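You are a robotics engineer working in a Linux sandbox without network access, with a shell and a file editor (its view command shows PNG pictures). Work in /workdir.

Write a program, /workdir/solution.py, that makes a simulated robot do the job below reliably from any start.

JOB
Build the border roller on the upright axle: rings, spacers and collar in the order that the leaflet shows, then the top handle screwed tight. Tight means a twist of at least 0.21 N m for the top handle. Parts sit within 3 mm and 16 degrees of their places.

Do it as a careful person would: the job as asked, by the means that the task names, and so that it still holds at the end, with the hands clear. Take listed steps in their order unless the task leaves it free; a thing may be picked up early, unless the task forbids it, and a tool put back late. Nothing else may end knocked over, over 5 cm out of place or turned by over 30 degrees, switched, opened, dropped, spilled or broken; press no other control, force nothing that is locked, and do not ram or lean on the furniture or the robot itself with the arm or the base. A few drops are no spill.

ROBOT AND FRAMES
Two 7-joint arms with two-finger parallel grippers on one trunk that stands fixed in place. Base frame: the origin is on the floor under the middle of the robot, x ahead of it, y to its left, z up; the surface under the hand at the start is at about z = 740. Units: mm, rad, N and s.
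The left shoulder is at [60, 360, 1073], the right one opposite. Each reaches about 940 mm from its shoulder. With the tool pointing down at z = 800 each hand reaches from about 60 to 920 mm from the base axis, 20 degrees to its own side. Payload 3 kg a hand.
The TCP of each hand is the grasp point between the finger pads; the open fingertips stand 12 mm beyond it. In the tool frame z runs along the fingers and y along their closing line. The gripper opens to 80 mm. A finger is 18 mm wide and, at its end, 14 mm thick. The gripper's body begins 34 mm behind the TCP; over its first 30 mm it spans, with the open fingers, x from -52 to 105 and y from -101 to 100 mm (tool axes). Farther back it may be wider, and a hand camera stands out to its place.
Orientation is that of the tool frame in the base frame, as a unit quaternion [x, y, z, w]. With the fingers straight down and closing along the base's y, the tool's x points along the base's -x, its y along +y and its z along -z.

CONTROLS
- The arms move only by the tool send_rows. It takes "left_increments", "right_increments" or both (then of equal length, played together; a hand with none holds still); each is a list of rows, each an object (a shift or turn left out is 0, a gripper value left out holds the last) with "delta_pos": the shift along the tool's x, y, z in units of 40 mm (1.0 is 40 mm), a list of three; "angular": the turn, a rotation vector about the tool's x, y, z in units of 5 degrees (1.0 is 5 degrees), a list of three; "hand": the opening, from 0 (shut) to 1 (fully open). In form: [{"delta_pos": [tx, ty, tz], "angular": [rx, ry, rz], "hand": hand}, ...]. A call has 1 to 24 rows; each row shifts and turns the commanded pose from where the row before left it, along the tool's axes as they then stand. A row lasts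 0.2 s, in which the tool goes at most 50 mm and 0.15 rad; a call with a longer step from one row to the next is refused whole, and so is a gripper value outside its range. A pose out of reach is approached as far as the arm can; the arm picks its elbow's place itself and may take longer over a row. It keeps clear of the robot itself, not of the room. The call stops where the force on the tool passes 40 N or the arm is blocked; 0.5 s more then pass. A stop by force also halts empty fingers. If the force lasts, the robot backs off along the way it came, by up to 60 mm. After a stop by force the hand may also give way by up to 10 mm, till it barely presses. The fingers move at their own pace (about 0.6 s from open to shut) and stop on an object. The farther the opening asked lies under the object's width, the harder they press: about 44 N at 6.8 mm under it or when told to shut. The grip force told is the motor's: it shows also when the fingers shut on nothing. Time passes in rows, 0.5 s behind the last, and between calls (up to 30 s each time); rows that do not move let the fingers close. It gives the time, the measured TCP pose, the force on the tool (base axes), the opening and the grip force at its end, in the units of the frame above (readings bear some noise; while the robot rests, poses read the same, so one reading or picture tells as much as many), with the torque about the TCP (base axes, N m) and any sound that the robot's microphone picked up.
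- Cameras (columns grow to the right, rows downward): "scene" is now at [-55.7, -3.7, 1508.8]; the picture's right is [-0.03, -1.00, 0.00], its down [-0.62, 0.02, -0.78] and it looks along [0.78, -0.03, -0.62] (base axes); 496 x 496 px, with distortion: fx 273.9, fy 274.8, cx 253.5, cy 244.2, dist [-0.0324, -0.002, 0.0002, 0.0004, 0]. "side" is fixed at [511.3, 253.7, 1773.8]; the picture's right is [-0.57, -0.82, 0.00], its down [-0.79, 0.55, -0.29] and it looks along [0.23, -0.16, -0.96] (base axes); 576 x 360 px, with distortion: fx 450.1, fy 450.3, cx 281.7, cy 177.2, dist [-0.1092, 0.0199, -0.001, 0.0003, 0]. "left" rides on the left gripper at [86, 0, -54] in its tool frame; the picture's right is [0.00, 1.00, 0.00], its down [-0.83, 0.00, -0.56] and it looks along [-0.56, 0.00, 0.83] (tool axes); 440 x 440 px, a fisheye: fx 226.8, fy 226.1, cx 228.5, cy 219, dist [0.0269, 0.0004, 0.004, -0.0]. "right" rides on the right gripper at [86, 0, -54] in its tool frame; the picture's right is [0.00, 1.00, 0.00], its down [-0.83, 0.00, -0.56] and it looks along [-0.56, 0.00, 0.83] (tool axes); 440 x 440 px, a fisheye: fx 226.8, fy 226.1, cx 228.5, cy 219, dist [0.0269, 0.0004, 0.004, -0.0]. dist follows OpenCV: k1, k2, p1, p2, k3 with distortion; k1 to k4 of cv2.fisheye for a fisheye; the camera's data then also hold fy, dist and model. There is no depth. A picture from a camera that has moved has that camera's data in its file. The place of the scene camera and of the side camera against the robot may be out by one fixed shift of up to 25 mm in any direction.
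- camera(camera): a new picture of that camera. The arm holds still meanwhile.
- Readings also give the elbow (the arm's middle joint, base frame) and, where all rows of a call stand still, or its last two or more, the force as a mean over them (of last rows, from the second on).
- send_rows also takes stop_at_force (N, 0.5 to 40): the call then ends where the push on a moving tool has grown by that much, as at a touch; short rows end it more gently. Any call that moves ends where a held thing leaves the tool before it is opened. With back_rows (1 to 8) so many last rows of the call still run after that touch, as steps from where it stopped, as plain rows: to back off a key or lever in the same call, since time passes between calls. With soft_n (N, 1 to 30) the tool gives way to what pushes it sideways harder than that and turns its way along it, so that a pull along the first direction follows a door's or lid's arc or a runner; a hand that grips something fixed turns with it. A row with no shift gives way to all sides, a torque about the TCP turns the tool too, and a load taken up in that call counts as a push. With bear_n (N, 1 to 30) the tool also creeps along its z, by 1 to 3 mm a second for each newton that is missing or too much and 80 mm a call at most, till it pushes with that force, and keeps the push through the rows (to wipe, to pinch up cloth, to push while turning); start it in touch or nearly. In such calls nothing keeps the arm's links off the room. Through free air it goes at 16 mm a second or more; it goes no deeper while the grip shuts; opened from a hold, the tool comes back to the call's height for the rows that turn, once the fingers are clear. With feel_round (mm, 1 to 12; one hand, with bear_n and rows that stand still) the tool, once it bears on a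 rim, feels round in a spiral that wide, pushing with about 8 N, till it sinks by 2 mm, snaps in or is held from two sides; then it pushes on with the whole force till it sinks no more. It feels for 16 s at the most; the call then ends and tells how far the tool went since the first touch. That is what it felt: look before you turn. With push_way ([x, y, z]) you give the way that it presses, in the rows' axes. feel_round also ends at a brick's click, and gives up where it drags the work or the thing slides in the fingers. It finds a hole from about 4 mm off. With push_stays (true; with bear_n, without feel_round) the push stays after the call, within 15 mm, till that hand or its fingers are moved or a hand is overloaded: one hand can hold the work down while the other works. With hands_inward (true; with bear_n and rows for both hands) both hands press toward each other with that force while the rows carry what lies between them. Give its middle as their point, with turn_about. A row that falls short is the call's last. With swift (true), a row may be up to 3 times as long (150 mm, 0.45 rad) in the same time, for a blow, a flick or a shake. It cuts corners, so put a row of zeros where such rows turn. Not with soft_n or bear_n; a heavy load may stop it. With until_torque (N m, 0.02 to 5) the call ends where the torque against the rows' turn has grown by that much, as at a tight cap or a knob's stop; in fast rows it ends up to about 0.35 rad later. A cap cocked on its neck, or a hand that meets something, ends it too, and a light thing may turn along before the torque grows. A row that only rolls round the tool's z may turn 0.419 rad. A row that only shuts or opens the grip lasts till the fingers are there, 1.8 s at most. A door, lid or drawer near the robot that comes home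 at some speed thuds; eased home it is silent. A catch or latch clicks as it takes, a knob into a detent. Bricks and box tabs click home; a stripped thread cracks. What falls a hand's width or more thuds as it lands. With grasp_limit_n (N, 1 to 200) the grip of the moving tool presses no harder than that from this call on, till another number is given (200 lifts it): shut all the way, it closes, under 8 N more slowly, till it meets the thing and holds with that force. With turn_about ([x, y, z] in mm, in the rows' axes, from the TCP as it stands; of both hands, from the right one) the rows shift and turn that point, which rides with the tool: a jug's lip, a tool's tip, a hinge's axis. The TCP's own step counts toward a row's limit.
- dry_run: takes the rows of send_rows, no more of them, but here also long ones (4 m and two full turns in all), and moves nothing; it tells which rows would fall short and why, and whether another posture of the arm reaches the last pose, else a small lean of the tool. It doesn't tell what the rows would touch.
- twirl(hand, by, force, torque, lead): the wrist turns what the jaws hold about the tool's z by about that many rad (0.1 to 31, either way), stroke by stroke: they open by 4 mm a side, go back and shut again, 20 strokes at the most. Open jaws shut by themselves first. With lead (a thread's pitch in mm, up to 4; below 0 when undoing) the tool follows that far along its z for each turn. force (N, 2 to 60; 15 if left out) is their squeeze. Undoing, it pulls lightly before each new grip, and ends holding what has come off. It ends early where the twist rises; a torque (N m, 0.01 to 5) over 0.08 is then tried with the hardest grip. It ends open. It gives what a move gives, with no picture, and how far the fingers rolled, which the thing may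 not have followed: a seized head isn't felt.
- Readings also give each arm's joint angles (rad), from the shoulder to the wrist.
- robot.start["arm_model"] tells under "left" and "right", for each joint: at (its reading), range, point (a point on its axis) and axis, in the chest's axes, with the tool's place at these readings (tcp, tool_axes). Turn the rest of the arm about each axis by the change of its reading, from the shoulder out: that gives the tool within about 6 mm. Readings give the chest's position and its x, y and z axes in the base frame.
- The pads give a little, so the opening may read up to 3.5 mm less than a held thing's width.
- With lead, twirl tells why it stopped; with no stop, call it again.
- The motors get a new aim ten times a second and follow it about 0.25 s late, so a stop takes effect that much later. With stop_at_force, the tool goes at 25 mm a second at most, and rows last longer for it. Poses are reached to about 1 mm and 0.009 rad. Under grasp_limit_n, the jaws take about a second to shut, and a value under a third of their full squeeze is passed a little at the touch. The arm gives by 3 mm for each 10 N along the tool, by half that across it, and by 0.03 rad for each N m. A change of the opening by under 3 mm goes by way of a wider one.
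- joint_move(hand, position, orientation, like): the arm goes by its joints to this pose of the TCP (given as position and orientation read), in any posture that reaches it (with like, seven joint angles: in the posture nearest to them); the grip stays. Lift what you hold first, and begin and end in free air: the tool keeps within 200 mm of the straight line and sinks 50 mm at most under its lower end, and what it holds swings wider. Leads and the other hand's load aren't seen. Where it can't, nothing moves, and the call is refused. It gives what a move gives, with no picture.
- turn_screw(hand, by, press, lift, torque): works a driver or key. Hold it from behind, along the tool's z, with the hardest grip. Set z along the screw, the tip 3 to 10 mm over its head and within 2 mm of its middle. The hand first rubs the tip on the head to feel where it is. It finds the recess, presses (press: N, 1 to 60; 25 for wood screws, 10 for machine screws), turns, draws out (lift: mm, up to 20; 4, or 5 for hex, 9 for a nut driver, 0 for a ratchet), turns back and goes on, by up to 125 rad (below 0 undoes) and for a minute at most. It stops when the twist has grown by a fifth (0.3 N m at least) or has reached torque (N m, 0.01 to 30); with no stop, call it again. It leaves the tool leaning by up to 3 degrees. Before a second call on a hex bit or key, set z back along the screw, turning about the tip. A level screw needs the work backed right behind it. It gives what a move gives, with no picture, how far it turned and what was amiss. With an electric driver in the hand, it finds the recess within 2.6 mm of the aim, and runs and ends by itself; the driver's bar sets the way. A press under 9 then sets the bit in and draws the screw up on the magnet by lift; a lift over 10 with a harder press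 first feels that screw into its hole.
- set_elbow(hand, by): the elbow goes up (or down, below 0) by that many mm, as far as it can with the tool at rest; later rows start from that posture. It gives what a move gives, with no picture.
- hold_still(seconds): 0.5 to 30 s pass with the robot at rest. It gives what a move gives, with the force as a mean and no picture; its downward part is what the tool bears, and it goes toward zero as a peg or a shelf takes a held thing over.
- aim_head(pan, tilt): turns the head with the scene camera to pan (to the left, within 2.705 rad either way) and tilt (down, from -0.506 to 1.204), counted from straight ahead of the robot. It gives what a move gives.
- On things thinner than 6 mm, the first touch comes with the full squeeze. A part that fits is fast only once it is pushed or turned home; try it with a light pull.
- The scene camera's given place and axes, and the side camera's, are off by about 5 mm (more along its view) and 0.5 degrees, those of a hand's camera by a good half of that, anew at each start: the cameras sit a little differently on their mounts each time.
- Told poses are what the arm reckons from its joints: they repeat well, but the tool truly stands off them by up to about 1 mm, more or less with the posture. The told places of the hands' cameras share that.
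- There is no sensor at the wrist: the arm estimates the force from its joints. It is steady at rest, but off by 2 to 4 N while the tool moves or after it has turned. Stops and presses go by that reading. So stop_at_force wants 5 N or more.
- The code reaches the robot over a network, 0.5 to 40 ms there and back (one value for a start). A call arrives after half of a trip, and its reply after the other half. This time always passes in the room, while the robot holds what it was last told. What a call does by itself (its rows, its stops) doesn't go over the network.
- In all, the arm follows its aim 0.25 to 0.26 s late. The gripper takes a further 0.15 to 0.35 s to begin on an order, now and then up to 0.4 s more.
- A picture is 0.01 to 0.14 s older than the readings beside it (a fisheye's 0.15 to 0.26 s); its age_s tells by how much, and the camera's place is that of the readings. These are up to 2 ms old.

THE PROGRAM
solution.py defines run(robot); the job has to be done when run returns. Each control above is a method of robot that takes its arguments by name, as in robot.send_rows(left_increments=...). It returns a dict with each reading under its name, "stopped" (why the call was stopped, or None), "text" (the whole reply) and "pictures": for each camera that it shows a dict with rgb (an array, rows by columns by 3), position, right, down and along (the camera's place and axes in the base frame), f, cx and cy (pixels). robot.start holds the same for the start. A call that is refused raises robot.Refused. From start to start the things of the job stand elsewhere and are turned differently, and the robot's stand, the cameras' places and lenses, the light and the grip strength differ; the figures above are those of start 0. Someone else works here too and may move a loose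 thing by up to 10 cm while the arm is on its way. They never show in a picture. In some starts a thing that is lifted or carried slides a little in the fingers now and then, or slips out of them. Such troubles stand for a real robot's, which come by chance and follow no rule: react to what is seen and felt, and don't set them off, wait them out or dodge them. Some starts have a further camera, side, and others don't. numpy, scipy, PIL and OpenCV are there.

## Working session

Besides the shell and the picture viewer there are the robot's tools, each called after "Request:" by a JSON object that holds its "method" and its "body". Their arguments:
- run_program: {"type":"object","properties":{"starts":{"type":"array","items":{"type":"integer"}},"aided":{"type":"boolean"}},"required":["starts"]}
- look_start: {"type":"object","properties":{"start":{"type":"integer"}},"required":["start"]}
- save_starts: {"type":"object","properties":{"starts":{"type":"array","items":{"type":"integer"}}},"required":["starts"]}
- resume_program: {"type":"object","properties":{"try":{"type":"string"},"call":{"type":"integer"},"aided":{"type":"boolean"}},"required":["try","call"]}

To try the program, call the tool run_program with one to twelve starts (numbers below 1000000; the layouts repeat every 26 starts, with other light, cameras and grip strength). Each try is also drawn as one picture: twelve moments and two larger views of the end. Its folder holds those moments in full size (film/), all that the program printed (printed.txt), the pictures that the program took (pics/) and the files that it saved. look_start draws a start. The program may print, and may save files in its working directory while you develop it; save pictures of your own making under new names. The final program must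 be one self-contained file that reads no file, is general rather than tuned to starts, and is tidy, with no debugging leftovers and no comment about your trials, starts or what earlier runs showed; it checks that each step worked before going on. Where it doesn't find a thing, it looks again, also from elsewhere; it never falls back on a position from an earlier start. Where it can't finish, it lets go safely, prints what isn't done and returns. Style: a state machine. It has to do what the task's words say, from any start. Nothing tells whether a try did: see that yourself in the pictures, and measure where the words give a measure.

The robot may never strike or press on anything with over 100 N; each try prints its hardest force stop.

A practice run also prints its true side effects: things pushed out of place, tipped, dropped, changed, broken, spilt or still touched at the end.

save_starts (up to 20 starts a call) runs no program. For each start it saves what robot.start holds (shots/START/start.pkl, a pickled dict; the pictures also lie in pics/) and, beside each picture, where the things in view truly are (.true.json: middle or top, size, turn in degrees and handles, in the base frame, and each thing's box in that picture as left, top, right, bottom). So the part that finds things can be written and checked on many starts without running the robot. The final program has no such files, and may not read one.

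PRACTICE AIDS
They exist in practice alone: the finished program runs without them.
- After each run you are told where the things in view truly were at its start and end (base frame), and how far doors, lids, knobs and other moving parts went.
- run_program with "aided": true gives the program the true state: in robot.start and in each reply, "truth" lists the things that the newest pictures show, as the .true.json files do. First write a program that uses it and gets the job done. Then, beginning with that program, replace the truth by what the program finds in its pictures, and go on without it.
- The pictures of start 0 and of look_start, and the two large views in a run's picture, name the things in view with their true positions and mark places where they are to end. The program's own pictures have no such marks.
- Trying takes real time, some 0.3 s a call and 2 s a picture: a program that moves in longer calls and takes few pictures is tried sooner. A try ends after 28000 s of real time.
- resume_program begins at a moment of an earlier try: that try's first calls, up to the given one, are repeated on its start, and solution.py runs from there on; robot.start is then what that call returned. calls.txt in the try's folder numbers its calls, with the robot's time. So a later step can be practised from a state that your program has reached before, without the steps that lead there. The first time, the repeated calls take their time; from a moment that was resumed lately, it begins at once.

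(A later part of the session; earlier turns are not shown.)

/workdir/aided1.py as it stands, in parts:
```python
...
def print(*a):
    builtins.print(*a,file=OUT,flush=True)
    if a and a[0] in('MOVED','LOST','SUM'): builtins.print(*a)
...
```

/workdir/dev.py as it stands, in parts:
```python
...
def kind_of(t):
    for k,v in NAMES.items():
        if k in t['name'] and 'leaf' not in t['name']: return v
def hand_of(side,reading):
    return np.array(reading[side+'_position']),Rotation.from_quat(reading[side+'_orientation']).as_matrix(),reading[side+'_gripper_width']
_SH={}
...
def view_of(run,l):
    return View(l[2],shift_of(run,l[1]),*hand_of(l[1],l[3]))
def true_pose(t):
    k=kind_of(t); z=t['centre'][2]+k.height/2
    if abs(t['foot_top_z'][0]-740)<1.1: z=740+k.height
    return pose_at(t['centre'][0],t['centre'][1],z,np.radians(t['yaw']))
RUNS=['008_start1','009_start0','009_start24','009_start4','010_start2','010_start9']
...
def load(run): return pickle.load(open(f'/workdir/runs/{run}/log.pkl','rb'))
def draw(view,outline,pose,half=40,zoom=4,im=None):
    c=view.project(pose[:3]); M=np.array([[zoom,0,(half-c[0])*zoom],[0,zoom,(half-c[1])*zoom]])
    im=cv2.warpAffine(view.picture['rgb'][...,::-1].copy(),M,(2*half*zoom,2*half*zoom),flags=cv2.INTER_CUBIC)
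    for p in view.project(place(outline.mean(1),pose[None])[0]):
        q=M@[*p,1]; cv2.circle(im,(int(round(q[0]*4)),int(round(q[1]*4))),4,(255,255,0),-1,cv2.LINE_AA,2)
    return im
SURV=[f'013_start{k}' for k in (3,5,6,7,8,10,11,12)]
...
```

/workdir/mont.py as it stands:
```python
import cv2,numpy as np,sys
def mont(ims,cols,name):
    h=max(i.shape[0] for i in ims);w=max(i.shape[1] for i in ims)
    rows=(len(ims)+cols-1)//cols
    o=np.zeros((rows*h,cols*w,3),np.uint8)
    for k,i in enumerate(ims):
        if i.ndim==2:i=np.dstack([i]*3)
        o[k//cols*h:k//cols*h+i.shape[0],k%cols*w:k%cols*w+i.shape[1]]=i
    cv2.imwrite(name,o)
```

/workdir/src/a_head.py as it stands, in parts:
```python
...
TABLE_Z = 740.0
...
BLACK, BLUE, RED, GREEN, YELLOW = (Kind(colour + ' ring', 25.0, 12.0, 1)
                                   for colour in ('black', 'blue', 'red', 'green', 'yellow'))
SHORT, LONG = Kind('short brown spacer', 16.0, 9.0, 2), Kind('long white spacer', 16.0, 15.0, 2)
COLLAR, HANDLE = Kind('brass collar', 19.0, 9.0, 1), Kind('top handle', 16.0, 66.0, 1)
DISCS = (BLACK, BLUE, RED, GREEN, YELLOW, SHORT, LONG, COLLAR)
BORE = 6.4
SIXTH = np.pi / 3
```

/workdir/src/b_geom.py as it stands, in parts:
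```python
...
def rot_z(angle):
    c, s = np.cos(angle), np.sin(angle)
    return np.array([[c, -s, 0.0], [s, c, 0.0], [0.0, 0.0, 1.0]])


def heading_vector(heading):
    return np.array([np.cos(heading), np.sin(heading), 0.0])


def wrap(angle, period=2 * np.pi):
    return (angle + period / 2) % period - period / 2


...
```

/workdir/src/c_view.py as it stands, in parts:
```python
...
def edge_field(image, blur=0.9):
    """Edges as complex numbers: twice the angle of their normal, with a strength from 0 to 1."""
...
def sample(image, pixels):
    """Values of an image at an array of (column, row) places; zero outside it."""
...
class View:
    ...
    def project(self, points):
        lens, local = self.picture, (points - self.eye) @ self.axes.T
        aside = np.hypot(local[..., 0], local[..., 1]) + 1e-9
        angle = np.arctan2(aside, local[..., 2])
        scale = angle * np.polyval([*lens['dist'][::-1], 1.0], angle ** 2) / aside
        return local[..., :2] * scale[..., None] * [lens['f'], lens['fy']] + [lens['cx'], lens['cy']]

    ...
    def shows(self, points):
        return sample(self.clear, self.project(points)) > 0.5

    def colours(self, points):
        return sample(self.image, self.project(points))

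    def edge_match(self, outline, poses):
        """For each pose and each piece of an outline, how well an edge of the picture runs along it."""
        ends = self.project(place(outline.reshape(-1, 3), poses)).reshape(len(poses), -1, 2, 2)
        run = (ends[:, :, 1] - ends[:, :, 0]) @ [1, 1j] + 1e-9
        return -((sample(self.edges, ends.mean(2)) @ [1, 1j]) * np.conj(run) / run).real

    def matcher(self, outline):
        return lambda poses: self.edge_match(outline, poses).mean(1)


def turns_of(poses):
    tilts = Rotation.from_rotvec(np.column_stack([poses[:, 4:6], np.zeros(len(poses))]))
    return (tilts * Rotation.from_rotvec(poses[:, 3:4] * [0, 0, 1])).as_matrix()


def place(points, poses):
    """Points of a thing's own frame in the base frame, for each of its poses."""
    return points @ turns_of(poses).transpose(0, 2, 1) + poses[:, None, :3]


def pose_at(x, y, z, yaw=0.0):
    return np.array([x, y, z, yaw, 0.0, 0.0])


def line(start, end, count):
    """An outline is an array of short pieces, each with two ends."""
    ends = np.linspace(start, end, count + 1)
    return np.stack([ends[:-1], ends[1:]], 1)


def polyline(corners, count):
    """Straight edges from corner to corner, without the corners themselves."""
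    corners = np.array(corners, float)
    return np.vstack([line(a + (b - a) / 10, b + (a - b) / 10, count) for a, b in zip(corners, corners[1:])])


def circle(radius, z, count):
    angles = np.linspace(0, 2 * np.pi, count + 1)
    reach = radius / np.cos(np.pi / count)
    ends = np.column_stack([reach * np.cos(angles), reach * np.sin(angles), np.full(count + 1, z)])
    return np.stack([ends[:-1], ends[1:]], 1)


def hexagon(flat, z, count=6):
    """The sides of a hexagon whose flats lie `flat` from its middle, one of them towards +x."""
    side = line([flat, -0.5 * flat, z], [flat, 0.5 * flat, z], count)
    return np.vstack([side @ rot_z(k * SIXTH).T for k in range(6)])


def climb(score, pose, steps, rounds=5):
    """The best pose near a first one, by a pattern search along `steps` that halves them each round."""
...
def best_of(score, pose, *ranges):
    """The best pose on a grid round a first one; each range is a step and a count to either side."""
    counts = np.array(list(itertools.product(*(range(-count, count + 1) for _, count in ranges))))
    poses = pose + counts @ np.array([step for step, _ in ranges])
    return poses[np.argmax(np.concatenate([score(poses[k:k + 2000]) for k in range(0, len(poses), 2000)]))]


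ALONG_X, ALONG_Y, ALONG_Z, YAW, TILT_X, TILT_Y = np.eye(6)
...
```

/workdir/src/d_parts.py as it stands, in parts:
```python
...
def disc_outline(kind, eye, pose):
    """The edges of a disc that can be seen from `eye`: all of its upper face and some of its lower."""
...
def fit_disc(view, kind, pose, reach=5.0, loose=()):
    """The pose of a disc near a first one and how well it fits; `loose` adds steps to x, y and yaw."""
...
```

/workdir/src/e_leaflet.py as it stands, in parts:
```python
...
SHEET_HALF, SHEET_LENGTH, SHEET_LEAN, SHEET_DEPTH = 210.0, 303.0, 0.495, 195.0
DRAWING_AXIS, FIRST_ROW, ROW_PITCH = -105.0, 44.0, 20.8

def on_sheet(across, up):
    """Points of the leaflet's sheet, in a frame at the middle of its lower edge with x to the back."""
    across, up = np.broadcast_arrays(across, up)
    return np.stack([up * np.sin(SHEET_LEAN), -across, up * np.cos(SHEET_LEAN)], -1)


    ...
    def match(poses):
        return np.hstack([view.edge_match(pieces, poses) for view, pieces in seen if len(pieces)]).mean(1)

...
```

View /workdir/v/a.png

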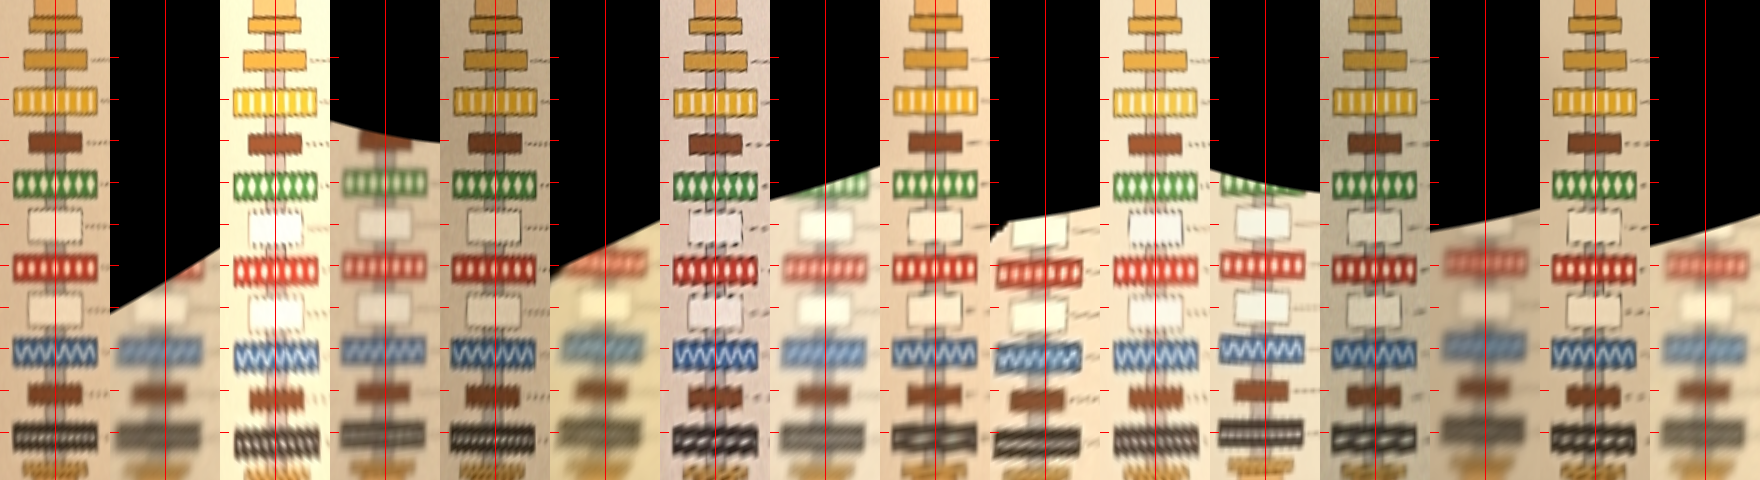

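```bash
cd /workdir && sed -i 's/-105.0, 44.0, 20.8/-105.0, 42.7, 20.8/' src/e_leaflet.py && cat >> src/e_leaflet.py <<'E'


# Logarithm of each bar's colour over that of the paper.
INKS = {BLACK: (-0.73, -0.73, -0.72), BLUE: (-0.6, -0.38, -0.1), RED: (-0.07, -0.48, -0.52),
        GREEN: (-0.35, -0.13, -0.3), YELLOW: (0.04, -0.05, -0.48), SHORT: (-0.47, -0.75, -0.95),
        LONG: (0.09, 0.13, 0.18), COLLAR: (-0.1, -0.29, -0.87)}


def read_order(view, leaflet):
    """The discs in the order of the drawing from the bottom up, or None if the picture leaves a doubt."""
    discs = [kind for kind in DISCS for _ in range(kind.count)]
    ups = FIRST_ROW + ROW_PITCH * np.arange(len(discs))[:, None, None] + np.array([-2.5, 0.0, 2.5])[:, None]

    def strip(across):
        points = place(on_sheet(DRAWING_AXIS + across, ups).reshape(len(discs), -1, 3), leaflet[None])
        return np.log(view.colours(points).mean(1) + 8) if view.shows(points).all() else None

    middle, ends, paper = (strip(np.concatenate([across, -across]) + offset) for across, offset in
                           ((np.arange(12, 23, 2.0), 0), (np.arange(33, 40, 1.5), 0), (np.arange(0, 12, 4.0), -68)))
    if middle is None or ends is None or paper is None:
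        return None
    drawn = np.hstack([middle - paper, ends - paper])
    inks = np.array([[*INKS[kind], *np.multiply(INKS[kind], kind.radius > 20)] for kind in discs])
    order = [discs[k] for k in np.linalg.norm(drawn[:, None] - inks, axis=2).argmin(1)]
    return order if sorted(order) == sorted(discs) else None


def leaflet_gap(leaflet, points):
    """How far points are from the leaflet and the room under it."""
    local = (points - leaflet[:3]) @ rot_z(leaflet[3])
    return np.max([np.abs(local[:, 1]) - SHEET_HALF, local[:, 0] - SHEET_DEPTH,
                   local[:, 2] - SHEET_LENGTH * np.cos(SHEET_LEAN),
                   local[:, 2] * np.sin(SHEET_LEAN) - local[:, 0] * np.cos(SHEET_LEAN)], 0)
E
cat >> src/d_parts.py <<'E'


# A disc's colour against the table round it: log of green, of red over green and of blue over green.
TINTS = {BLACK: [(-1.04, -0.06, 0.19)], BLUE: [(-0.35, -0.58, 0.62)], RED: [(-0.75, 0.82, 0.0)],
         GREEN: [(-0.15, -0.68, -0.38)], YELLOW: [(0.05, 0.08, -1.0), (0.05, 0.0, -0.6)],
         SHORT: [(-0.6, 0.28, -0.12)], LONG: [(0.3, -0.11, 0.16)],
         COLLAR: [(-0.3, 0.15, -0.7), (0.1, 0.05, -0.55), (0.3, -0.1, -0.2), (0.39, -0.18, 0.25)]}


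def tint_gap(kind, colour, table):
    """How far a colour is from that of a kind of disc."""
    ratio = np.log((colour + 8) / (table + 8))
    tint = ratio - ratio[..., 1:2] * [1, 0, 1]
    return np.min([np.linalg.norm((tint[..., [1, 0, 2]] - known) * [0.5, 1, 0.8], axis=-1) for known in TINTS[kind]], 0)


def median_colour(view, pose, radii, z):
    points = place(np.vstack([circle(radius, z, 24)[:, 0] for radius in radii]), pose[None])[0]
    points = points[view.shows(points)]
    return np.median(view.colours(points), 0) if len(points) else np.zeros(3)


def disc_tint_gap(view, kind, pose):
    return tint_gap(kind, median_colour(view, pose, np.linspace(10, kind.radius - 3.5, 3), 0),
                    median_colour(view, pose, kind.radius + np.array([14, 20, 26]), -kind.height))


def peaks(scores, least, apart):
    """Rows and columns of the local maxima of a map, the highest first."""
    tops = np.argwhere((scores > least) & (scores == cv2.dilate(scores, np.ones((2 * apart + 1,) * 2))))
    return tops[np.argsort(-scores[tuple(tops.T)])]


def spot_discs(view):
    """Discs that lie flat on the table, as (merit, kind, pose), the best first."""
    cell = (view.eye[2] - TABLE_Z) / 240
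    ticks = np.arange(-300, 301) * cell
    grid = np.stack(np.broadcast_arrays(view.eye[0] + ticks, view.eye[1] + ticks[:, None], TABLE_Z + 11), -1)
    pixels = view.project(grid)
    field = edge_field(sample(view.image, pixels), 1.2) * sample(view.clear, pixels)
    offsets = np.arange(-int(30 / cell), int(30 / cell) + 1) * cell
    spokes = offsets + 1j * offsets[:, None] + 1e-9

    def roundness(radius):
        weights = np.exp(-((np.abs(spokes) - radius) / cell) ** 2)
        kernel = weights / weights.sum() * spokes / np.conj(spokes)
        return cv2.filter2D(field.real, -1, kernel.real) + cv2.filter2D(field.imag, -1, kernel.imag)

    bore, sightings = cv2.dilate(roundness(1.05 * BORE), np.ones((3, 3))), []
    for radius in {kind.radius for kind in DISCS}:
        for row, column in peaks(0.65 * roundness(radius) + 0.35 * bore, 0.33, 5)[:14]:
            for kind in (kind for kind in DISCS if kind.radius == radius):
                sight = grid[row, column] - view.eye
                pose = pose_at(*(view.eye + sight * (TABLE_Z + kind.height - view.eye[2]) / sight[2]))
                if disc_tint_gap(view, kind, pose) < 0.35:
                    pose, fit = fit_disc(view, kind, pose, 2 * cell)
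                    sightings.append((fit - 0.5 * disc_tint_gap(view, kind, pose), kind, pose))
    found = []
    for merit, kind, pose in sorted(sightings, key=lambda sighting: -sighting[0]):
        if merit > 0.3 and all(np.hypot(*(pose - other)[:2]) > 28 for _, _, other in found):
            found.append((merit, kind, pose))
    return found
E
cat > t12.py <<'E'
from dev import *
ORDER=[BLACK,SHORT,BLUE,LONG,RED,LONG,GREEN,SHORT,YELLOW,COLLAR]
tp=[];n=0;T=0
for run in SURV+RUNS:
    L=load(run)
    for i,l in enumerate(L):
        if run in RUNS and l[0] not in('survey','hover','after'): continue
        if run in SURV and i%11 in (2,4,7,9): continue
        v=view_of(run,l); t0=time.time(); S=spot_discs(v); T+=time.time()-t0; n+=1
        tr=[(kind_of(t),true_pose(t)) for t in l[4] if kind_of(t) not in (None,HANDLE) and t['centre'][2]<760]
        for m,k,p in S:
            d=[(np.hypot(*(p-q)[:2]),kk) for kk,q in tr]; d=min(d) if d else (999,None)
            if d[0]<8 and d[1]==k: tp.append(m)
            else: print('FP',run,i,l[0],k.name,round(m,2),p[:2],d[0].__round__(),d[1] and d[1].name)
        for k,q in tr:
            d=q[:3]-v.eye
            if np.hypot(*d[:2])<1.1*-d[2] and v.shows(place(circle(k.radius,0,12)[:,0],q[None])).all() and not any(np.hypot(*(p-q)[:2])<8 for _,_,p in S): print('miss',run,i,l[0],k.name,q[:2],v.eye[:2])
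print(len(tp),np.percentile(tp,[0,1,5,50]),T/n)
E
python3 t12.py
```

```text
FP 013_start3 0 3 yellow ring 0.37 [820.35 -46.25] 66 long white spacer
FP 013_start3 3 10 short brown spacer 0.31 [1163.36  172.35] 287 short brown spacer
FP 013_start3 5 15 yellow ring 0.36 [760.2  -47.35] 43 long white spacer
FP 013_start3 8 22 long white spacer 0.46 [767.98  15.42] 104 long white spacer
FP 013_start3 10 27 yellow ring 0.37 [775.86  10.19] 99 long white spacer
FP 013_start3 14 38 short brown spacer 0.3 [ 916.58 -208.63] 120 red ring
FP 013_start3 17 46 yellow ring 0.34 [780.83  36.12] 122 green ring
FP 013_start3 19 50 yellow ring 0.46 [777.06  11.  ] 100 long white spacer
FP 013_start3 21 55 long white spacer 0.46 [768.39  13.74] 103 long white spacer
FP 013_start5 0 3 yellow ring 0.37 [819.08 -48.7 ] 54 long white spacer
miss 013_start5 3 10 long white spacer [777. -83.] [761.95 299.38]
FP 013_start5 5 15 short brown spacer 0.39 [1308.5   371.24] 515 black ring
FP 013_start5 5 15 yellow ring 0.31 [761.88 -46.44] 40 long white spacer
FP 013_start5 8 22 long white spacer 0.39 [765.34  15.54] 99 long white spacer
FP 013_start5 10 27 yellow ring 0.4 [774.99  11.46] 94 long white spacer
FP 013_start5 11 31 short brown spacer 0.35 [826.58 140.1 ] 8 short brown spacer
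FP 013_start5 16 43 short brown spacer 0.35 [835.3  137.02] 8 short brown spacer
FP 013_start5 17 46 yellow ring 0.34 [780.57  35.89] 119 long white spacer
FP 013_start5 19 50 yellow ring 0.44 [776.2   11.27] 94 long white spacer
FP 013_start5 21 55 long white spacer 0.45 [767.96  16.49] 100 long white spacer
FP 013_start6 0 3 yellow ring 0.37 [816.31 -48.22] 79 long white spacer
FP 013_start6 3 10 yellow ring 0.32 [780.55 -51.33] 81 long white spacer
FP 013_start6 5 15 yellow ring 0.33 [760.32 -49.11] 92 long white spacer
FP 013_start6 8 22 long white spacer 0.47 [766.52  12.07] 113 green ring
FP 013_start6 10 27 yellow ring 0.38 [775.14  10.14] 117 green ring
FP 013_start6 11 31 short brown spacer 0.35 [809.44 178.23] 11 short brown spacer
FP 013_start6 16 43 short brown spacer 0.31 [ 808.22 -349.8 ] 145 red ring
FP 013_start6 17 46 yellow ring 0.36 [779.95  34.67] 96 green ring
FP 013_start6 19 50 yellow ring 0.45 [775.35   9.91] 118 green ring
FP 013_start6 21 55 long white spacer 0.4 [767.99  11.33] 114 green ring
FP 013_start7 0 3 brass collar 0.37 [817.24 -45.58] 96 long white spacer
FP 013_start7 1 6 brass collar 0.3 [796.98 -66.39] 67 long white spacer
FP 013_start7 3 10 yellow ring 0.32 [781.63 -48.16] 72 long white spacer
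FP 013_start7 5 15 yellow ring 0.32 [762.68 -46.58] 66 long white spacer
miss 013_start7 5 15 long white spacer [ 747. -111.] [847.83 278.87]
FP 013_start7 8 22 long white spacer 0.44 [769.38  16.07] 100 short brown spacer
FP 013_start7 10 27 yellow ring 0.41 [774.3   11.38] 107 short brown spacer
FP 013_start7 12 34 short brown spacer 0.39 [706.56  83.89] 10 short brown spacer
FP 013_start7 16 43 short brown spacer 0.39 [710.32  86.88] 8 short brown spacer
miss 013_start7 16 43 short brown spacer [706.  94.] [ 851.91 -279.55]
FP 013_start7 17 46 yellow ring 0.39 [779.44  33.12] 95 short brown spacer
FP 013_start7 19 50 yellow ring 0.47 [775.64  10.04] 109 short brown spacer
FP 013_start7 21 55 yellow ring 0.39 [775.92   9.85] 109 short brown spacer
FP 013_start8 0 3 brass collar 0.4 [814.95 -49.69] 78 long white spacer
FP 013_start8 1 6 brass collar 0.32 [795.06 -67.25] 90 long white spacer
FP 013_start8 5 15 yellow ring 0.31 [760.85 -46.29] 96 blue ring
FP 013_start8 8 22 long white spacer 0.46 [767.68  12.28] 153 blue ring
FP 013_start8 8 22 brass collar 0.31 [ 704.6  -376.92] 11 brass collar
FP 013_start8 10 27 yellow ring 0.42 [776.52  10.46] 146 long white spacer
FP 013_start8 17 46 yellow ring 0.37 [779.26  34.9 ] 145 green ring
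FP 013_start8 19 50 yellow ring 0.39 [775.84  11.44] 147 long white spacer
FP 013_start8 21 55 brass collar 0.34 [767.66  15.26] 155 long white spacer
FP 013_start10 0 3 brass collar 0.39 [815.68 -49.13] 102 long white spacer
FP 013_start10 8 22 long white spacer 0.44 [767.69  12.58] 137 blue ring
FP 013_start10 10 27 yellow ring 0.42 [775.74  10.92] 140 blue ring
FP 013_start10 17 46 long white spacer 0.6 [ 654.58 -261.08] 6 brass collar
FP 013_start10 17 46 yellow ring 0.35 [779.17  36.6 ] 138 short brown spacer
FP 013_start10 19 50 yellow ring 0.41 [774.5   12.26] 140 blue ring
FP 013_start11 0 3 brass collar 0.37 [815.85 -50.35] 82 short brown spacer
FP 013_start11 0 3 short brown spacer 0.37 [872.5  151.45] 9 short brown spacer
miss 013_start11 0 3 short brown spacer [881. 149.] [605.62 259.69]
FP 013_start11 1 6 brass collar 0.31 [796.38 -69.06] 57 short brown spacer
FP 013_start11 5 15 yellow ring 0.37 [760.58 -48.77] 76 short brown spacer
FP 013_start11 6 18 brass collar 0.31 [ 614.71 -333.84] 11 brass collar
FP 013_start11 8 22 long white spacer 0.47 [768.34  12.09] 123 blue ring
FP 013_start11 10 27 yellow ring 0.4 [776.7   10.46] 130 blue ring
FP 013_start11 12 34 short brown spacer 0.46 [ 777.83 -131.55] 9 short brown spacer
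miss 013_start11 12 34 short brown spacer [ 778. -123.] [ 687.66 -342.26]
FP 013_start11 16 43 short brown spacer 0.39 [883.77 141.23] 8 short brown spacer
FP 013_start11 17 46 yellow ring 0.34 [782.26  33.79] 147 blue ring
FP 013_start11 19 50 yellow ring 0.45 [777.82   9.19] 130 blue ring
FP 013_start11 21 55 yellow ring 0.43 [777.59   9.76] 130 blue ring
FP 013_start12 0 3 brass collar 0.38 [819.66 -49.08] 113 blue ring
FP 013_start12 5 15 yellow ring 0.37 [758.   -48.35] 87 blue ring
FP 013_start12 8 22 yellow ring 0.39 [774.7   11.57] 138 green ring
FP 013_start12 10 27 yellow ring 0.41 [774.51   9.69] 138 green ring
FP 013_start12 17 46 yellow ring 0.32 [779.88  32.4 ] 127 short brown spacer
FP 013_start12 19 50 yellow ring 0.48 [775.16   8.63] 139 green ring
FP 013_start12 21 55 yellow ring 0.46 [774.87   9.27] 139 green ring
FP 008_start1 1 survey brass collar 0.36 [798.83 -60.68] 99 long white spacer
FP 008_start1 2 survey yellow ring 0.31 [765.5  -62.47] 72 blue ring
FP 009_start0 1 survey brass collar 0.33 [803.7  -59.77] 72 long white spacer
FP 009_start0 2 survey yellow ring 0.33 [765.88 -63.57] 73 long white spacer
FP 009_start0 7 survey short brown spacer 0.41 [848.52  57.52] 8 short brown spacer
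FP 009_start0 8 survey brass collar 0.32 [ 798.55 -350.95] 61 short brown spacer
FP 009_start0 9 survey short brown spacer 0.3 [ 799.13 -346.54] 57 short brown spacer
FP 009_start24 1 survey brass collar 0.35 [804.33 -55.59] 84 long white spacer
FP 009_start24 2 survey yellow ring 0.35 [766.51 -63.93] 98 blue ring
FP 009_start24 3 survey yellow ring 0.31 [787.98 -10.14] 117 long white spacer
FP 009_start24 8 survey brass collar 0.31 [ 790.6  -352.77] 161 brass collar
FP 009_start4 1 survey red ring 0.68 [ 921.91 -125.28] 13 red ring
FP 009_start4 1 survey short brown spacer 0.58 [896.83  97.67] 10 short brown spacer
FP 009_start4 1 survey black ring 0.57 [853.24 241.61] 8 black ring
FP 009_start4 1 survey brass collar 0.34 [809.69 -63.71] 75 long white spacer
miss 009_start4 1 survey black ring [845. 242.] [666.52 333.99]
miss 009_start4 1 survey short brown spacer [887. 101.] [666.52 333.99]
FP 009_start4 3 survey short brown spacer 0.34 [1133.29  270.51] 290 black ring
FP 009_start4 3 survey short brown spacer 0.33 [1122.24  360.24] 301 black ring
FP 009_start4 8 survey short brown spacer 0.3 [ 759.73 -367.88] 127 brass collar
miss 009_start4 39 hover long white spacer [ 830. -626.] [ 871.73 -653.06]
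miss 009_start4 42 hover long white spacer [ 830. -626.] [ 872.1  -652.06]
miss 009_start4 45 hover long white spacer [ 830. -626.] [ 873.12 -652.54]
miss 009_start4 55 hover long white spacer [ 830. -626.] [ 872.42 -653.47]
miss 009_start4 58 hover long white spacer [ 830. -626.] [ 872.18 -652.04]
miss 009_start4 61 hover long white spacer [ 830. -625.] [ 872.73 -650.76]
miss 009_start4 64 hover long white spacer [ 830. -624.] [ 872.22 -651.64]
FP 010_start2 1 survey short brown spacer 0.32 [1073.18  324.61] 275 black ring
FP 010_start2 3 survey short brown spacer 0.41 [ 680.54 -259.62] 10 short brown spacer
FP 010_start2 3 survey short brown spacer 0.33 [1090.    313.94] 289 black ring
FP 010_start2 3 survey short brown spacer 0.32 [1064.86  401.76] 297 black ring
FP 010_start2 7 survey short brown spacer 0.55 [867.87 128.74] 9 short brown spacer
FP 010_start9 2 survey yellow ring 0.33 [756.46 -58.57] 54 long white spacer
FP 010_start9 2 survey brass collar 0.3 [1179.14  396.36] 334 long white spacer
miss 010_start9 3 survey long white spacer [ 778. -108.] [775.28 135.61]
FP 010_start9 8 survey long white spacer 0.31 [ 783.44 -733.89] 413 brass collar
1311 [0.3  0.41 0.5  0.65] 0.29055943979104987
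```

```bash
cd /workdir && cat >> src/d_parts.py <<'E'


# ---------------------------------------------------------------- handle, holder and axle

HANDLE_FLAT, FERRULE = 12.0, 18.0
FLANGE_Z, HEX_END_Z, TIP_Z = TABLE_Z + 76, TABLE_Z + 190, TABLE_Z + 207


def handle_outline(eye, pose):
    """The edges of the handle, a chamfered hexagon on a round ferrule, that can be seen from `eye`."""
    eye = (eye - pose[:3]) @ turns_of(pose[None])[0]
    low, corner = FERRULE - HANDLE.height, np.array([HANDLE_FLAT, HANDLE_FLAT * np.tan(SIXTH / 2), 0])
    facing = [eye @ heading_vector(k * SIXTH) > HANDLE_FLAT for k in range(7)]
    pieces = [hexagon(HANDLE_FLAT - 3.2, 0, 3), hexagon(HANDLE_FLAT, -3.2, 5),
              hexagon(HANDLE_FLAT, low, 4)[np.repeat(facing[:6], 4)]]
    pieces += [line(corner + [0, 0, -5], corner + [0, 0, low + 2], 10) @ rot_z(k * SIXTH).T
               for k in range(6) if facing[k] or facing[k + 1]]
    for z, limit in ((low, 0), (-HANDLE.height, HANDLE.radius ** 2)):
        rim = circle(HANDLE.radius, z, 36)
        pieces.append(rim[rim.mean(1)[:, :2] @ eye[:2] > limit])
    return np.vstack(pieces)


def outline_of(kind, eye, pose):
    return handle_outline(eye, pose) if kind == HANDLE else disc_outline(kind, eye, pose)


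def handle_sketch(view):
    """A matcher for the standing handle that needs no yaw."""
    rims = np.vstack([circle(HANDLE.radius, z - HANDLE.height, 16) for z in (0, FERRULE)])
    sketch = np.vstack([rims[rims.mean(1)[:, 0] > 0], circle(13, -3, 12),
                        *(line([0, y, -6], [0, y, -44], 7) for y in (-13, 13))])

    def score(poses):
        facing = poses.copy()
        facing[:, 3] = np.arctan2(view.eye[1] - poses[:, 1], view.eye[0] - poses[:, 0])
        return view.edge_match(sketch, facing).mean(1)
    return score


def fit_handle(view, pose, reach=5.0):
    """The pose of the standing handle near a first one, and how well it fits."""
    pixel = np.linalg.norm(pose[:3] - view.eye) / view.picture['f']
    count, fits = int(np.ceil(reach / pixel)), []
    for yaw in np.arange(10) * SIXTH / 10:
        score = view.matcher(handle_outline(view.eye, pose_at(*pose[:3], yaw)))
        first = best_of(score, pose_at(*pose[:3], yaw), (pixel * ALONG_X, count), (pixel * ALONG_Y, count))
        fits.append(climb(score, first, [pixel * ALONG_X / 2, pixel * ALONG_Y / 2, 0.03 * YAW], 3))
    return max(fits, key=lambda fit: fit[1])


def fit_held(view, kind, pose, across):
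    """The pose of a thing between the fingers, where it can slide and swing about the level `across`."""
    ahead, swing = np.array([across[1], -across[0], 0, 0, 0, 0]), across[0] * TILT_X + across[1] * TILT_Y
    aside, sight = np.array([*across, 0, 0, 0]), np.array([*(pose[:3] - view.eye), 0, 0, 0])
    sight /= np.linalg.norm(sight)
    expected = pose

    def wary(match):
        return lambda poses: (match(poses) - 0.002 * np.linalg.norm((poses - expected)[:, :3], axis=1)
                              - 0.15 * np.linalg.norm((poses - expected)[:, 4:], axis=1))

    rims = handle_outline(view.eye, pose) if kind == HANDLE else np.vstack(
        [circle(kind.radius, 0, 48), circle(1.05 * BORE, 0, 12)])
    pose = best_of(wary(view.matcher(rims)), pose, (0.8 * ahead, 15), (2 * sight, 5), (0.07 * swing, 7))
    steps = [0.4 * ahead, 0.4 * aside, sight, 0.03 * swing]
    pose, _ = climb(wary(view.matcher(rims)), pose, steps, 2)
    if kind != HANDLE:
        pose = max((pose + turn * YAW for turn in np.arange(-7, 8) * SIXTH / 15),
                   key=lambda turned: view.matcher(disc_outline(kind, view.eye, turned))(turned[None])[0])
    return climb(wary(view.matcher(outline_of(kind, view.eye, pose))), pose, np.array([*steps, 0.06 * YAW]) / 2, 3)


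def holder_outline():
    """The holder's plate with its two tabs, its boss and the axle's flange, in a frame on the table."""
    half = np.vstack([polyline([[12, 36, 6], [36, 36, 6], [36, 0, 6], [36, -36, 6], [12, -36, 6]], 5),
                      polyline([[12, 36, 4], [12, 58.3, 4], [-12, 58.3, 4], [-12, 36, 4]], 4)])
    return np.vstack([half, half * [-1, -1, 1], circle(32, 50, 16), circle(19.3, FLANGE_Z - TABLE_Z, 32)])


def table_poses(z, step=3.0):
    """A grid of upright poses over the part of the table that the arms reach."""
    x, y = np.meshgrid(np.arange(540, 1050, step), np.arange(-480, 480, step))
    return np.stack([x, y, np.full_like(x, z), *np.zeros((3, *x.shape))], -1)


def score_map(view, score, grid, slant):
    """A score over those poses of a grid that the view shows at no more than a slant; zero elsewhere."""
    offsets = grid[..., :3] - view.eye
    inside = (np.hypot(offsets[..., 0], offsets[..., 1]) < -slant * offsets[..., 2]) & view.shows(grid[..., :3])
    scores = np.zeros(grid.shape[:2], np.float32)
    scores[inside] = np.concatenate([score(poses) for poses in np.array_split(grid[inside], 8) if len(poses)] or [[]])
    return scores


def find_holder(views):
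    """The holder's pose and fit: a dark block on the table under a round flange."""
    grid, plate, around = table_poses(TABLE_Z, 6.0), circle(30, 6, 12)[:, 0], circle(80, 0, 12)[:, 0]

    def darkness(view):
        def score(poses):
            inner, outer = (np.log(view.colours(place(ring, poses)).sum(2) + 24) for ring in (plate, around))
            return np.clip(np.percentile(outer, 25, axis=1) - inner.mean(1), 0, 1)
        return score

    darks = sum(score_map(view, darkness(view), grid, 1.2) for view in views)
    outline, fits = holder_outline(), []
    for spot in peaks(darks, 0.3, 6)[:3]:
        pose = grid[tuple(spot)]
        view = min((view for view in views if view.shows(pose[:3])), key=lambda view: np.hypot(*(view.eye - pose[:3])[:2]))
        pose = best_of(view.matcher(outline), pose, (2 * ALONG_X, 8), (2 * ALONG_Y, 8), (np.pi / 45 * YAW, 22))
        fits.append(climb(view.matcher(outline), pose, [ALONG_X, ALONG_Y, 0.02 * YAW], 4))
    return max(fits, key=lambda fit: fit[1], default=(None, 0.0))
E
cat > t13.py <<'E'
from dev import *
for run in SURV:
    L=load(run); V=[view_of(run,L[i]) for i in (3,5,6,14,16,17)]
    t0=time.time(); p,s=find_holder(V); print(run,p[:2],np.degrees(p[3]).round(1),round(s,2),round(time.time()-t0,1),end=' | ')
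    t=[t for x in L for t in x[4] if kind_of(t)==HANDLE][0]; q=true_pose(t)
    t0=time.time(); G=table_poses(806); S=sum(cv2.dilate(score_map(v,handle_sketch(v),G,1.1),np.ones((3,3))) for v in V)
    print([(tuple((G[tuple(k)][:2]-q[:2]).astype(int).tolist()),round(float(S[tuple(k)]),2)) for k in peaks(S,.3,6)[:5]],round(time.time()-t0,1))
E=[]
for run in RUNS:
    for l in load(run):
        if l[0] not in('lifted','over') or l[3][l[1]+'_gripper_width']<10: continue
        v=view_of(run,l); p,R,w=hand_of(l[1],l[3]); k=kind_of(l[5])
        t=min([t for t in l[4] if kind_of(t)==k],key=lambda t:np.linalg.norm(t['centre']-p)); q=true_pose(t)
        a=R[:,1]*[1,1,0]; q0=q.copy(); q0[:3]+=a*((p-q[:3])@a); q0[:3]+=np.random.uniform(-3,3)*np.cross(a,[0,0,1])+[0,0,np.random.uniform(-2,2)]; q0[3]+=0.2*(k!=HANDLE)
        t0=time.time(); f,s=fit_held(v,k,q0,a); d=f-q; foot=place(np.array([[0,0,-k.height]]),f[None])[0,0]-(q[:3]-[0,0,k.height])
        E.append((DISCS.index(k) if k!=HANDLE else 8,foot@np.cross(a,[0,0,1]),foot@a,foot[2],np.degrees(wrap(d[3],SIXTH)),np.degrees(d[4:]@a[:2]),s,time.time()-t0))
E=np.array(E)
for j in range(9): e=E[E[:,0]==j][:,1:]; print((DISCS+(HANDLE,))[j].name[:6],len(e),e.mean(0),e.std(0)[:5],np.abs(e).max(0)[:5],e[:,5].min().round(2))
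E
python3 t13.py
```

```text
013_start3 [777.38  11.25] 0.1 0.57 1.7 | [((2, 0), 1.81), ((-1, 3), 1.81), ((2, 3), 1.81), ((-1, 0), 1.81), ((-136, 240), 1.34)] 2.1
013_start5 [778.38  11.88] 0.6 0.59 2.0 | [((-108, 382), 1.3), ((0, -2), 1.23), ((6, -2), 1.23), ((3, -2), 1.23), ((3, 1), 1.23)] 2.0
013_start6 [776.75  10.5 ] -0.3 0.57 1.5 | [((-18, 385), 1.41), ((-3, -2), 1.37), ((3, -2), 1.37), ((0, -2), 1.37), ((0, 1), 1.37)] 1.8
013_start7 [776.88  11.  ] -0.6 0.59 1.6 | [((0, -2), 1.39), ((3, -2), 1.39), ((3, 1), 1.39), ((0, 1), 1.39), ((0, -5), 1.39)] 1.8
013_start8 [778.  10.] -1.4 0.58 1.6 | [((-3, 0), 1.38), ((0, 0), 1.38), ((3, 0), 1.38), ((-27, 348), 1.34), ((-30, 270), 1.11)] 1.8
013_start10 [777.62  10.38] -0.9 0.57 1.5 | [((102, 369), 1.24), ((93, 624), 1.18), ((93, 294), 1.14), ((141, 189), 1.12), ((138, 189), 1.12)] 1.8
013_start11 [777.62   9.38] -0.4 0.57 1.6 | [((-1, -3), 1.29), ((2, -3), 1.29), ((5, -3), 1.29), ((2, 0), 1.29), ((-1, 0), 1.29)] 1.9
013_start12 [775.5   10.62] -0.9 0.59 1.6 | [((-56, 402), 1.27), ((-20, 210), 1.26), ((1, -3), 1.18), ((-5, -3), 1.18), ((-2, 0), 1.18)] 1.8
black  12 [ 0.41 -0.03 -1.01  0.96 -2.05  0.58  0.14] [0.59 0.34 1.02 2.91 0.99] [1.24 0.64 2.53 5.31 4.08] 0.55
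blue r 12 [ 1.25  0.19 -1.99  2.58 -2.05  0.66  0.15] [0.43 0.3  0.56 2.75 0.69] [1.76 0.82 2.77 7.46 2.94] 0.6
red ri 8 [ 0.96 -0.13 -1.67 -0.65 -1.53  0.69  0.15] [0.36 0.35 0.34 2.82 0.67] [1.49 0.52 2.09 5.31 2.79] 0.61
green  8 [ 0.96 -0.08 -1.26 -0.31 -1.05  0.57  0.15] [0.63 0.21 0.71 4.65 0.94] [1.9  0.44 2.04 8.54 2.58] 0.53
yellow 8 [ 1.16 -0.12 -1.19 -0.56 -1.34  0.65  0.14] [0.48 0.51 0.65 1.19 0.61] [1.63 0.87 1.85 3.25 2.15] 0.61
short  20 [ 1.67 -0.01 -2.41 -0.82 -3.02  0.51  0.16] [1.23 0.38 1.84 2.48 2.39] [ 3.06  0.84  4.72  5.14 12.1 ] 0.32
long w 13 [ 1.07  0.31 -2.04  0.42 -1.42  0.63  0.16] [0.51 0.4  0.56 3.19 0.98] [2.29 1.1  2.94 7.46 3.22] 0.48
brass  8 [ 1.22 -0.12 -2.04 -0.72 -0.64  0.6   0.14] [0.53 0.32 0.49 2.21 0.73] [1.87 0.5  2.67 3.68 1.72] 0.57
top ha 8 [0.23 0.02 0.05 0.11 0.3  0.63 0.24] [0.49 0.5  0.27 0.64 0.32] [1.23 1.03 0.48 1.29 0.86] 0.58
```

```bash
cd /workdir && cat > t14.py <<'E'
from dev import *
import dev
D={k:[] for k in DISCS}
for run in RUNS:
    for l in load(run):
        if l[0] not in('near','at','lifted') or l[3][l[1]+'_gripper_width']<10: continue
        k=kind_of(l[5])
        if k==HANDLE: continue
        v=view_of(run,l); p,R,w=hand_of(l[1],l[3])
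        t=min([t for t in l[4] if kind_of(t)==k],key=lambda t:np.linalg.norm(t['centre']-p)); q=true_pose(t)
        if t['tilt']>2 or np.linalg.norm(q[:3]-p)>45: continue
        f,s=fit_disc(v,k,q,4); f[3]=q[3]
        rr=np.arange(-1.5,1.51,.1)
        a=[climb(v.matcher(circle(k.radius+r,0,60)),f,[.2*ALONG_X,.2*ALONG_Y],2) for r in rr]
        b=[climb(v.matcher(hexagon(6.4+r,0)),f,[.2*ALONG_X,.2*ALONG_Y],2) for r in rr]
        i,j=np.argmax([x[1] for x in a]),np.argmax([x[1] for x in b])
        D[k].append((l[0]=='lifted',rr[i],rr[j],(a[i][0]-b[j][0])[:3]@np.cross(R[:,1],[0,0,1]),a[i][1],b[j][1]))
for k in DISCS:
    d=np.array(D[k]); print(k.name[:6],'table',np.median(d[d[:,0]==0],0)[1:],'held',np.median(d[d[:,0]==1],0)[1:])
E
python3 t14.py
```

```text
black  table [-0.05  0.45 -0.5   0.73  0.58] held [ 0.05  0.45 -0.78  0.69  0.47]
blue r table [-0.25  0.1   0.28  0.74  0.79] held [-0.35  0.    0.33  0.72  0.72]
red ri table [-0.25  0.05  0.33  0.74  0.79] held [-0.4   0.    0.32  0.73  0.74]
green  table [-0.2   0.3  -0.07  0.62  0.72] held [-0.4   0.35  0.12  0.6   0.57]
yellow table [-0.15  0.2  -0.28  0.69  0.8 ] held [-0.25  0.35 -0.04  0.65  0.65]
short  table [-0.05  0.4   0.08  0.6   0.67] held [-0.45  0.4   0.63  0.59  0.53]
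long w table [0.   0.   0.01 0.85 0.8 ] held [-0.3   0.1   0.08  0.6   0.73]
brass  table [-0.3   0.75 -0.13  0.74  0.66] held [-0.4   0.65  0.04  0.71  0.68]
```

```bash
cd /workdir && sed -i 's/^BORE = 6.4/BORE, BEVEL = 6.65, 0.25/' src/a_head.py && sed -i 's/circle(kind.radius, 0, /circle(kind.radius - BEVEL, 0, /' src/d_parts.py && cat >> src/d_parts.py <<'E'


def bore_yaw(view, pose):
    """The yaw of a disc, from the directions of the edges round its hexagonal bore."""
    ticks = np.arange(-11, 11.1, 0.25)
    spokes = ticks + 1j * ticks[:, None]
    face = view.colours(place(np.stack([spokes.real, spokes.imag, 0 * spokes.real], -1), pose[None]))
    gradient = cv2.Sobel(face, -1, 1, 0, ksize=5) + 1j * cv2.Sobel(face, -1, 0, 1, ksize=5)
    field = (gradient ** 2).sum(2)[np.abs(spokes) < 9.5]
    return pose[3] + np.angle((field ** 3 / (np.abs(field) + 1e-6) ** 2.25).sum()) / 6
E
cat > t15.py <<'E'
from dev import *
E=[]
for run in RUNS:
    for l in load(run):
        if l[0] not in('hover','near','at','lifted','over') or l[3][l[1]+'_gripper_width']<10: continue
        v=view_of(run,l); p,R,w=hand_of(l[1],l[3]); k=kind_of(l[5])
        if k==HANDLE: continue
        t=min([t for t in l[4] if kind_of(t)==k],key=lambda t:np.linalg.norm(t['centre']-p)); q=true_pose(t)
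        if t['tilt']>2 or np.hypot(*(q[:3]-p)[:2])>15: continue
        a=R[:,1]*[1,1,0]; q0=q.copy(); q0[3]+=0.2
        if l[0] in('lifted','over'):
            q0[:3]+=a*((p-q[:3])@a); q0[:3]+=np.random.uniform(-3,3)*np.cross(a,[0,0,1])+[0,0,np.random.uniform(-2,2)]
            f,s=fit_held(v,k,q0,a)
        else: f,s=fit_disc(v,k,q0)
        d=f-q; foot=place(np.array([[0,0,-k.height]]),f[None])[0,0]-(q[:3]-[0,0,k.height])
        E.append((l[0],DISCS.index(k),foot@np.cross(a,[0,0,1]),foot@a,foot[2],np.degrees(d[4:]@a[:2]),np.degrees(wrap(d[3],SIXTH)),np.degrees(wrap(bore_yaw(v,f)-q[3],SIXTH))))
for tag in('hover','near','at','lifted','over'):
    e=np.array([x[2:] for x in E if x[0]==tag]); print(tag,len(e),e.mean(0),e.std(0),np.abs(e).max(0))
for j in range(8):
    e=np.array([x[2:] for x in E if x[0] in('lifted','over') and x[1]==j]); print(DISCS[j].name[:6],e.mean(0),e.std(0),np.abs(e).max(0))
E
python3 t15.py
```

```text
hover 50 [ 0.18 -0.06  0.    0.   -0.04 -0.14] [1.05 0.7  0.   0.   1.62 1.14] [2.89 1.64 0.   0.   4.9  3.41]
near 49 [ 0.16  0.07  0.    0.   -0.06  0.11] [0.58 0.5  0.   0.   1.68 1.04] [1.5  1.33 0.   0.   4.48 3.69]
at 49 [0.06 0.15 0.   0.   0.19 0.27] [0.56 0.42 0.   0.   1.83 0.94] [1.48 1.35 0.   0.   3.1  2.17]
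lifted 45 [ 0.63  0.08 -0.7  -0.91 -0.13  0.02] [0.71 0.34 0.92 0.72 2.67 0.82] [2.03 0.82 2.31 2.36 6.69 1.95]
over 44 [ 0.67 -0.03 -0.95 -1.68  0.91 -0.16] [0.59 0.4  0.86 1.62 3.24 1.13] [ 2.52  1.04  3.18 10.24  7.46  3.89]
black  [-0.03 -0.04 -0.08 -1.94 -0.36 -0.16] [0.57 0.32 1.04 1.01 3.11 0.73] [1.05 0.57 1.56 3.87 6.69 1.51]
blue r [ 0.66  0.18 -0.97 -1.32  2.28  0.  ] [0.45 0.33 0.63 0.35 3.3  0.76] [1.37 0.81 1.87 1.86 7.46 1.86]
red ri [ 0.54 -0.15 -0.75 -0.92 -0.06  0.13] [0.38 0.34 0.31 0.39 3.15 0.72] [0.99 0.5  1.23 1.5  4.75 1.47]
green  [ 0.42 -0.07 -0.35 -0.62  0.17 -0.02] [0.6  0.22 0.62 0.61 2.97 0.68] [1.31 0.39 0.94 2.15 4.32 1.46]
yellow [ 0.69 -0.12 -0.34 -1.14 -1.04 -0.43] [0.44 0.52 0.65 0.47 1.61 0.78] [1.24 1.   1.1  1.93 3.25 1.74]
short  [ 1.23 -0.01 -1.38 -2.06  0.42 -0.09] [0.63 0.35 1.07 2.07 2.36 0.82] [ 2.52  0.87  3.18 10.24  4.45  1.9 ]
long w [ 0.59  0.3  -1.14 -0.91  0.47  0.11] [0.5  0.4  0.58 0.91 3.28 0.55] [1.24 1.04 2.04 2.29 7.03 1.46]
brass  [ 0.65 -0.06 -0.81 -0.16  0.51 -0.15] [0.5  0.22 0.48 0.49 2.97 2.28] [1.26 0.39 1.36 1.07 6.6  3.89]
```

```bash
cd /workdir && cat > t16.py <<'E'
from dev import *
ims=[]
for run,i in [('013_start3',8),('013_start5',10),('013_start7',19),('013_start8',21),('013_start11',8),('013_start12',19),('013_start6',8),('013_start10',21),('010_start9',4),('010_start9',39),('010_start9',67),('010_start9',81),('010_start2',81),('010_start2',74),('010_start2',32),('010_start2',18)]:
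    l=load(run)[i]; v=view_of(run,l)
    ims.append(draw(v,np.vstack([circle(3.3,0,12),hexagon(6,-17,2)@rot_z(np.pi/2).T]),pose_at(777,10,947),20,11))
mont(ims,4,'v/a.png')
E
python3 t16.py
```

```text
(no output)
```

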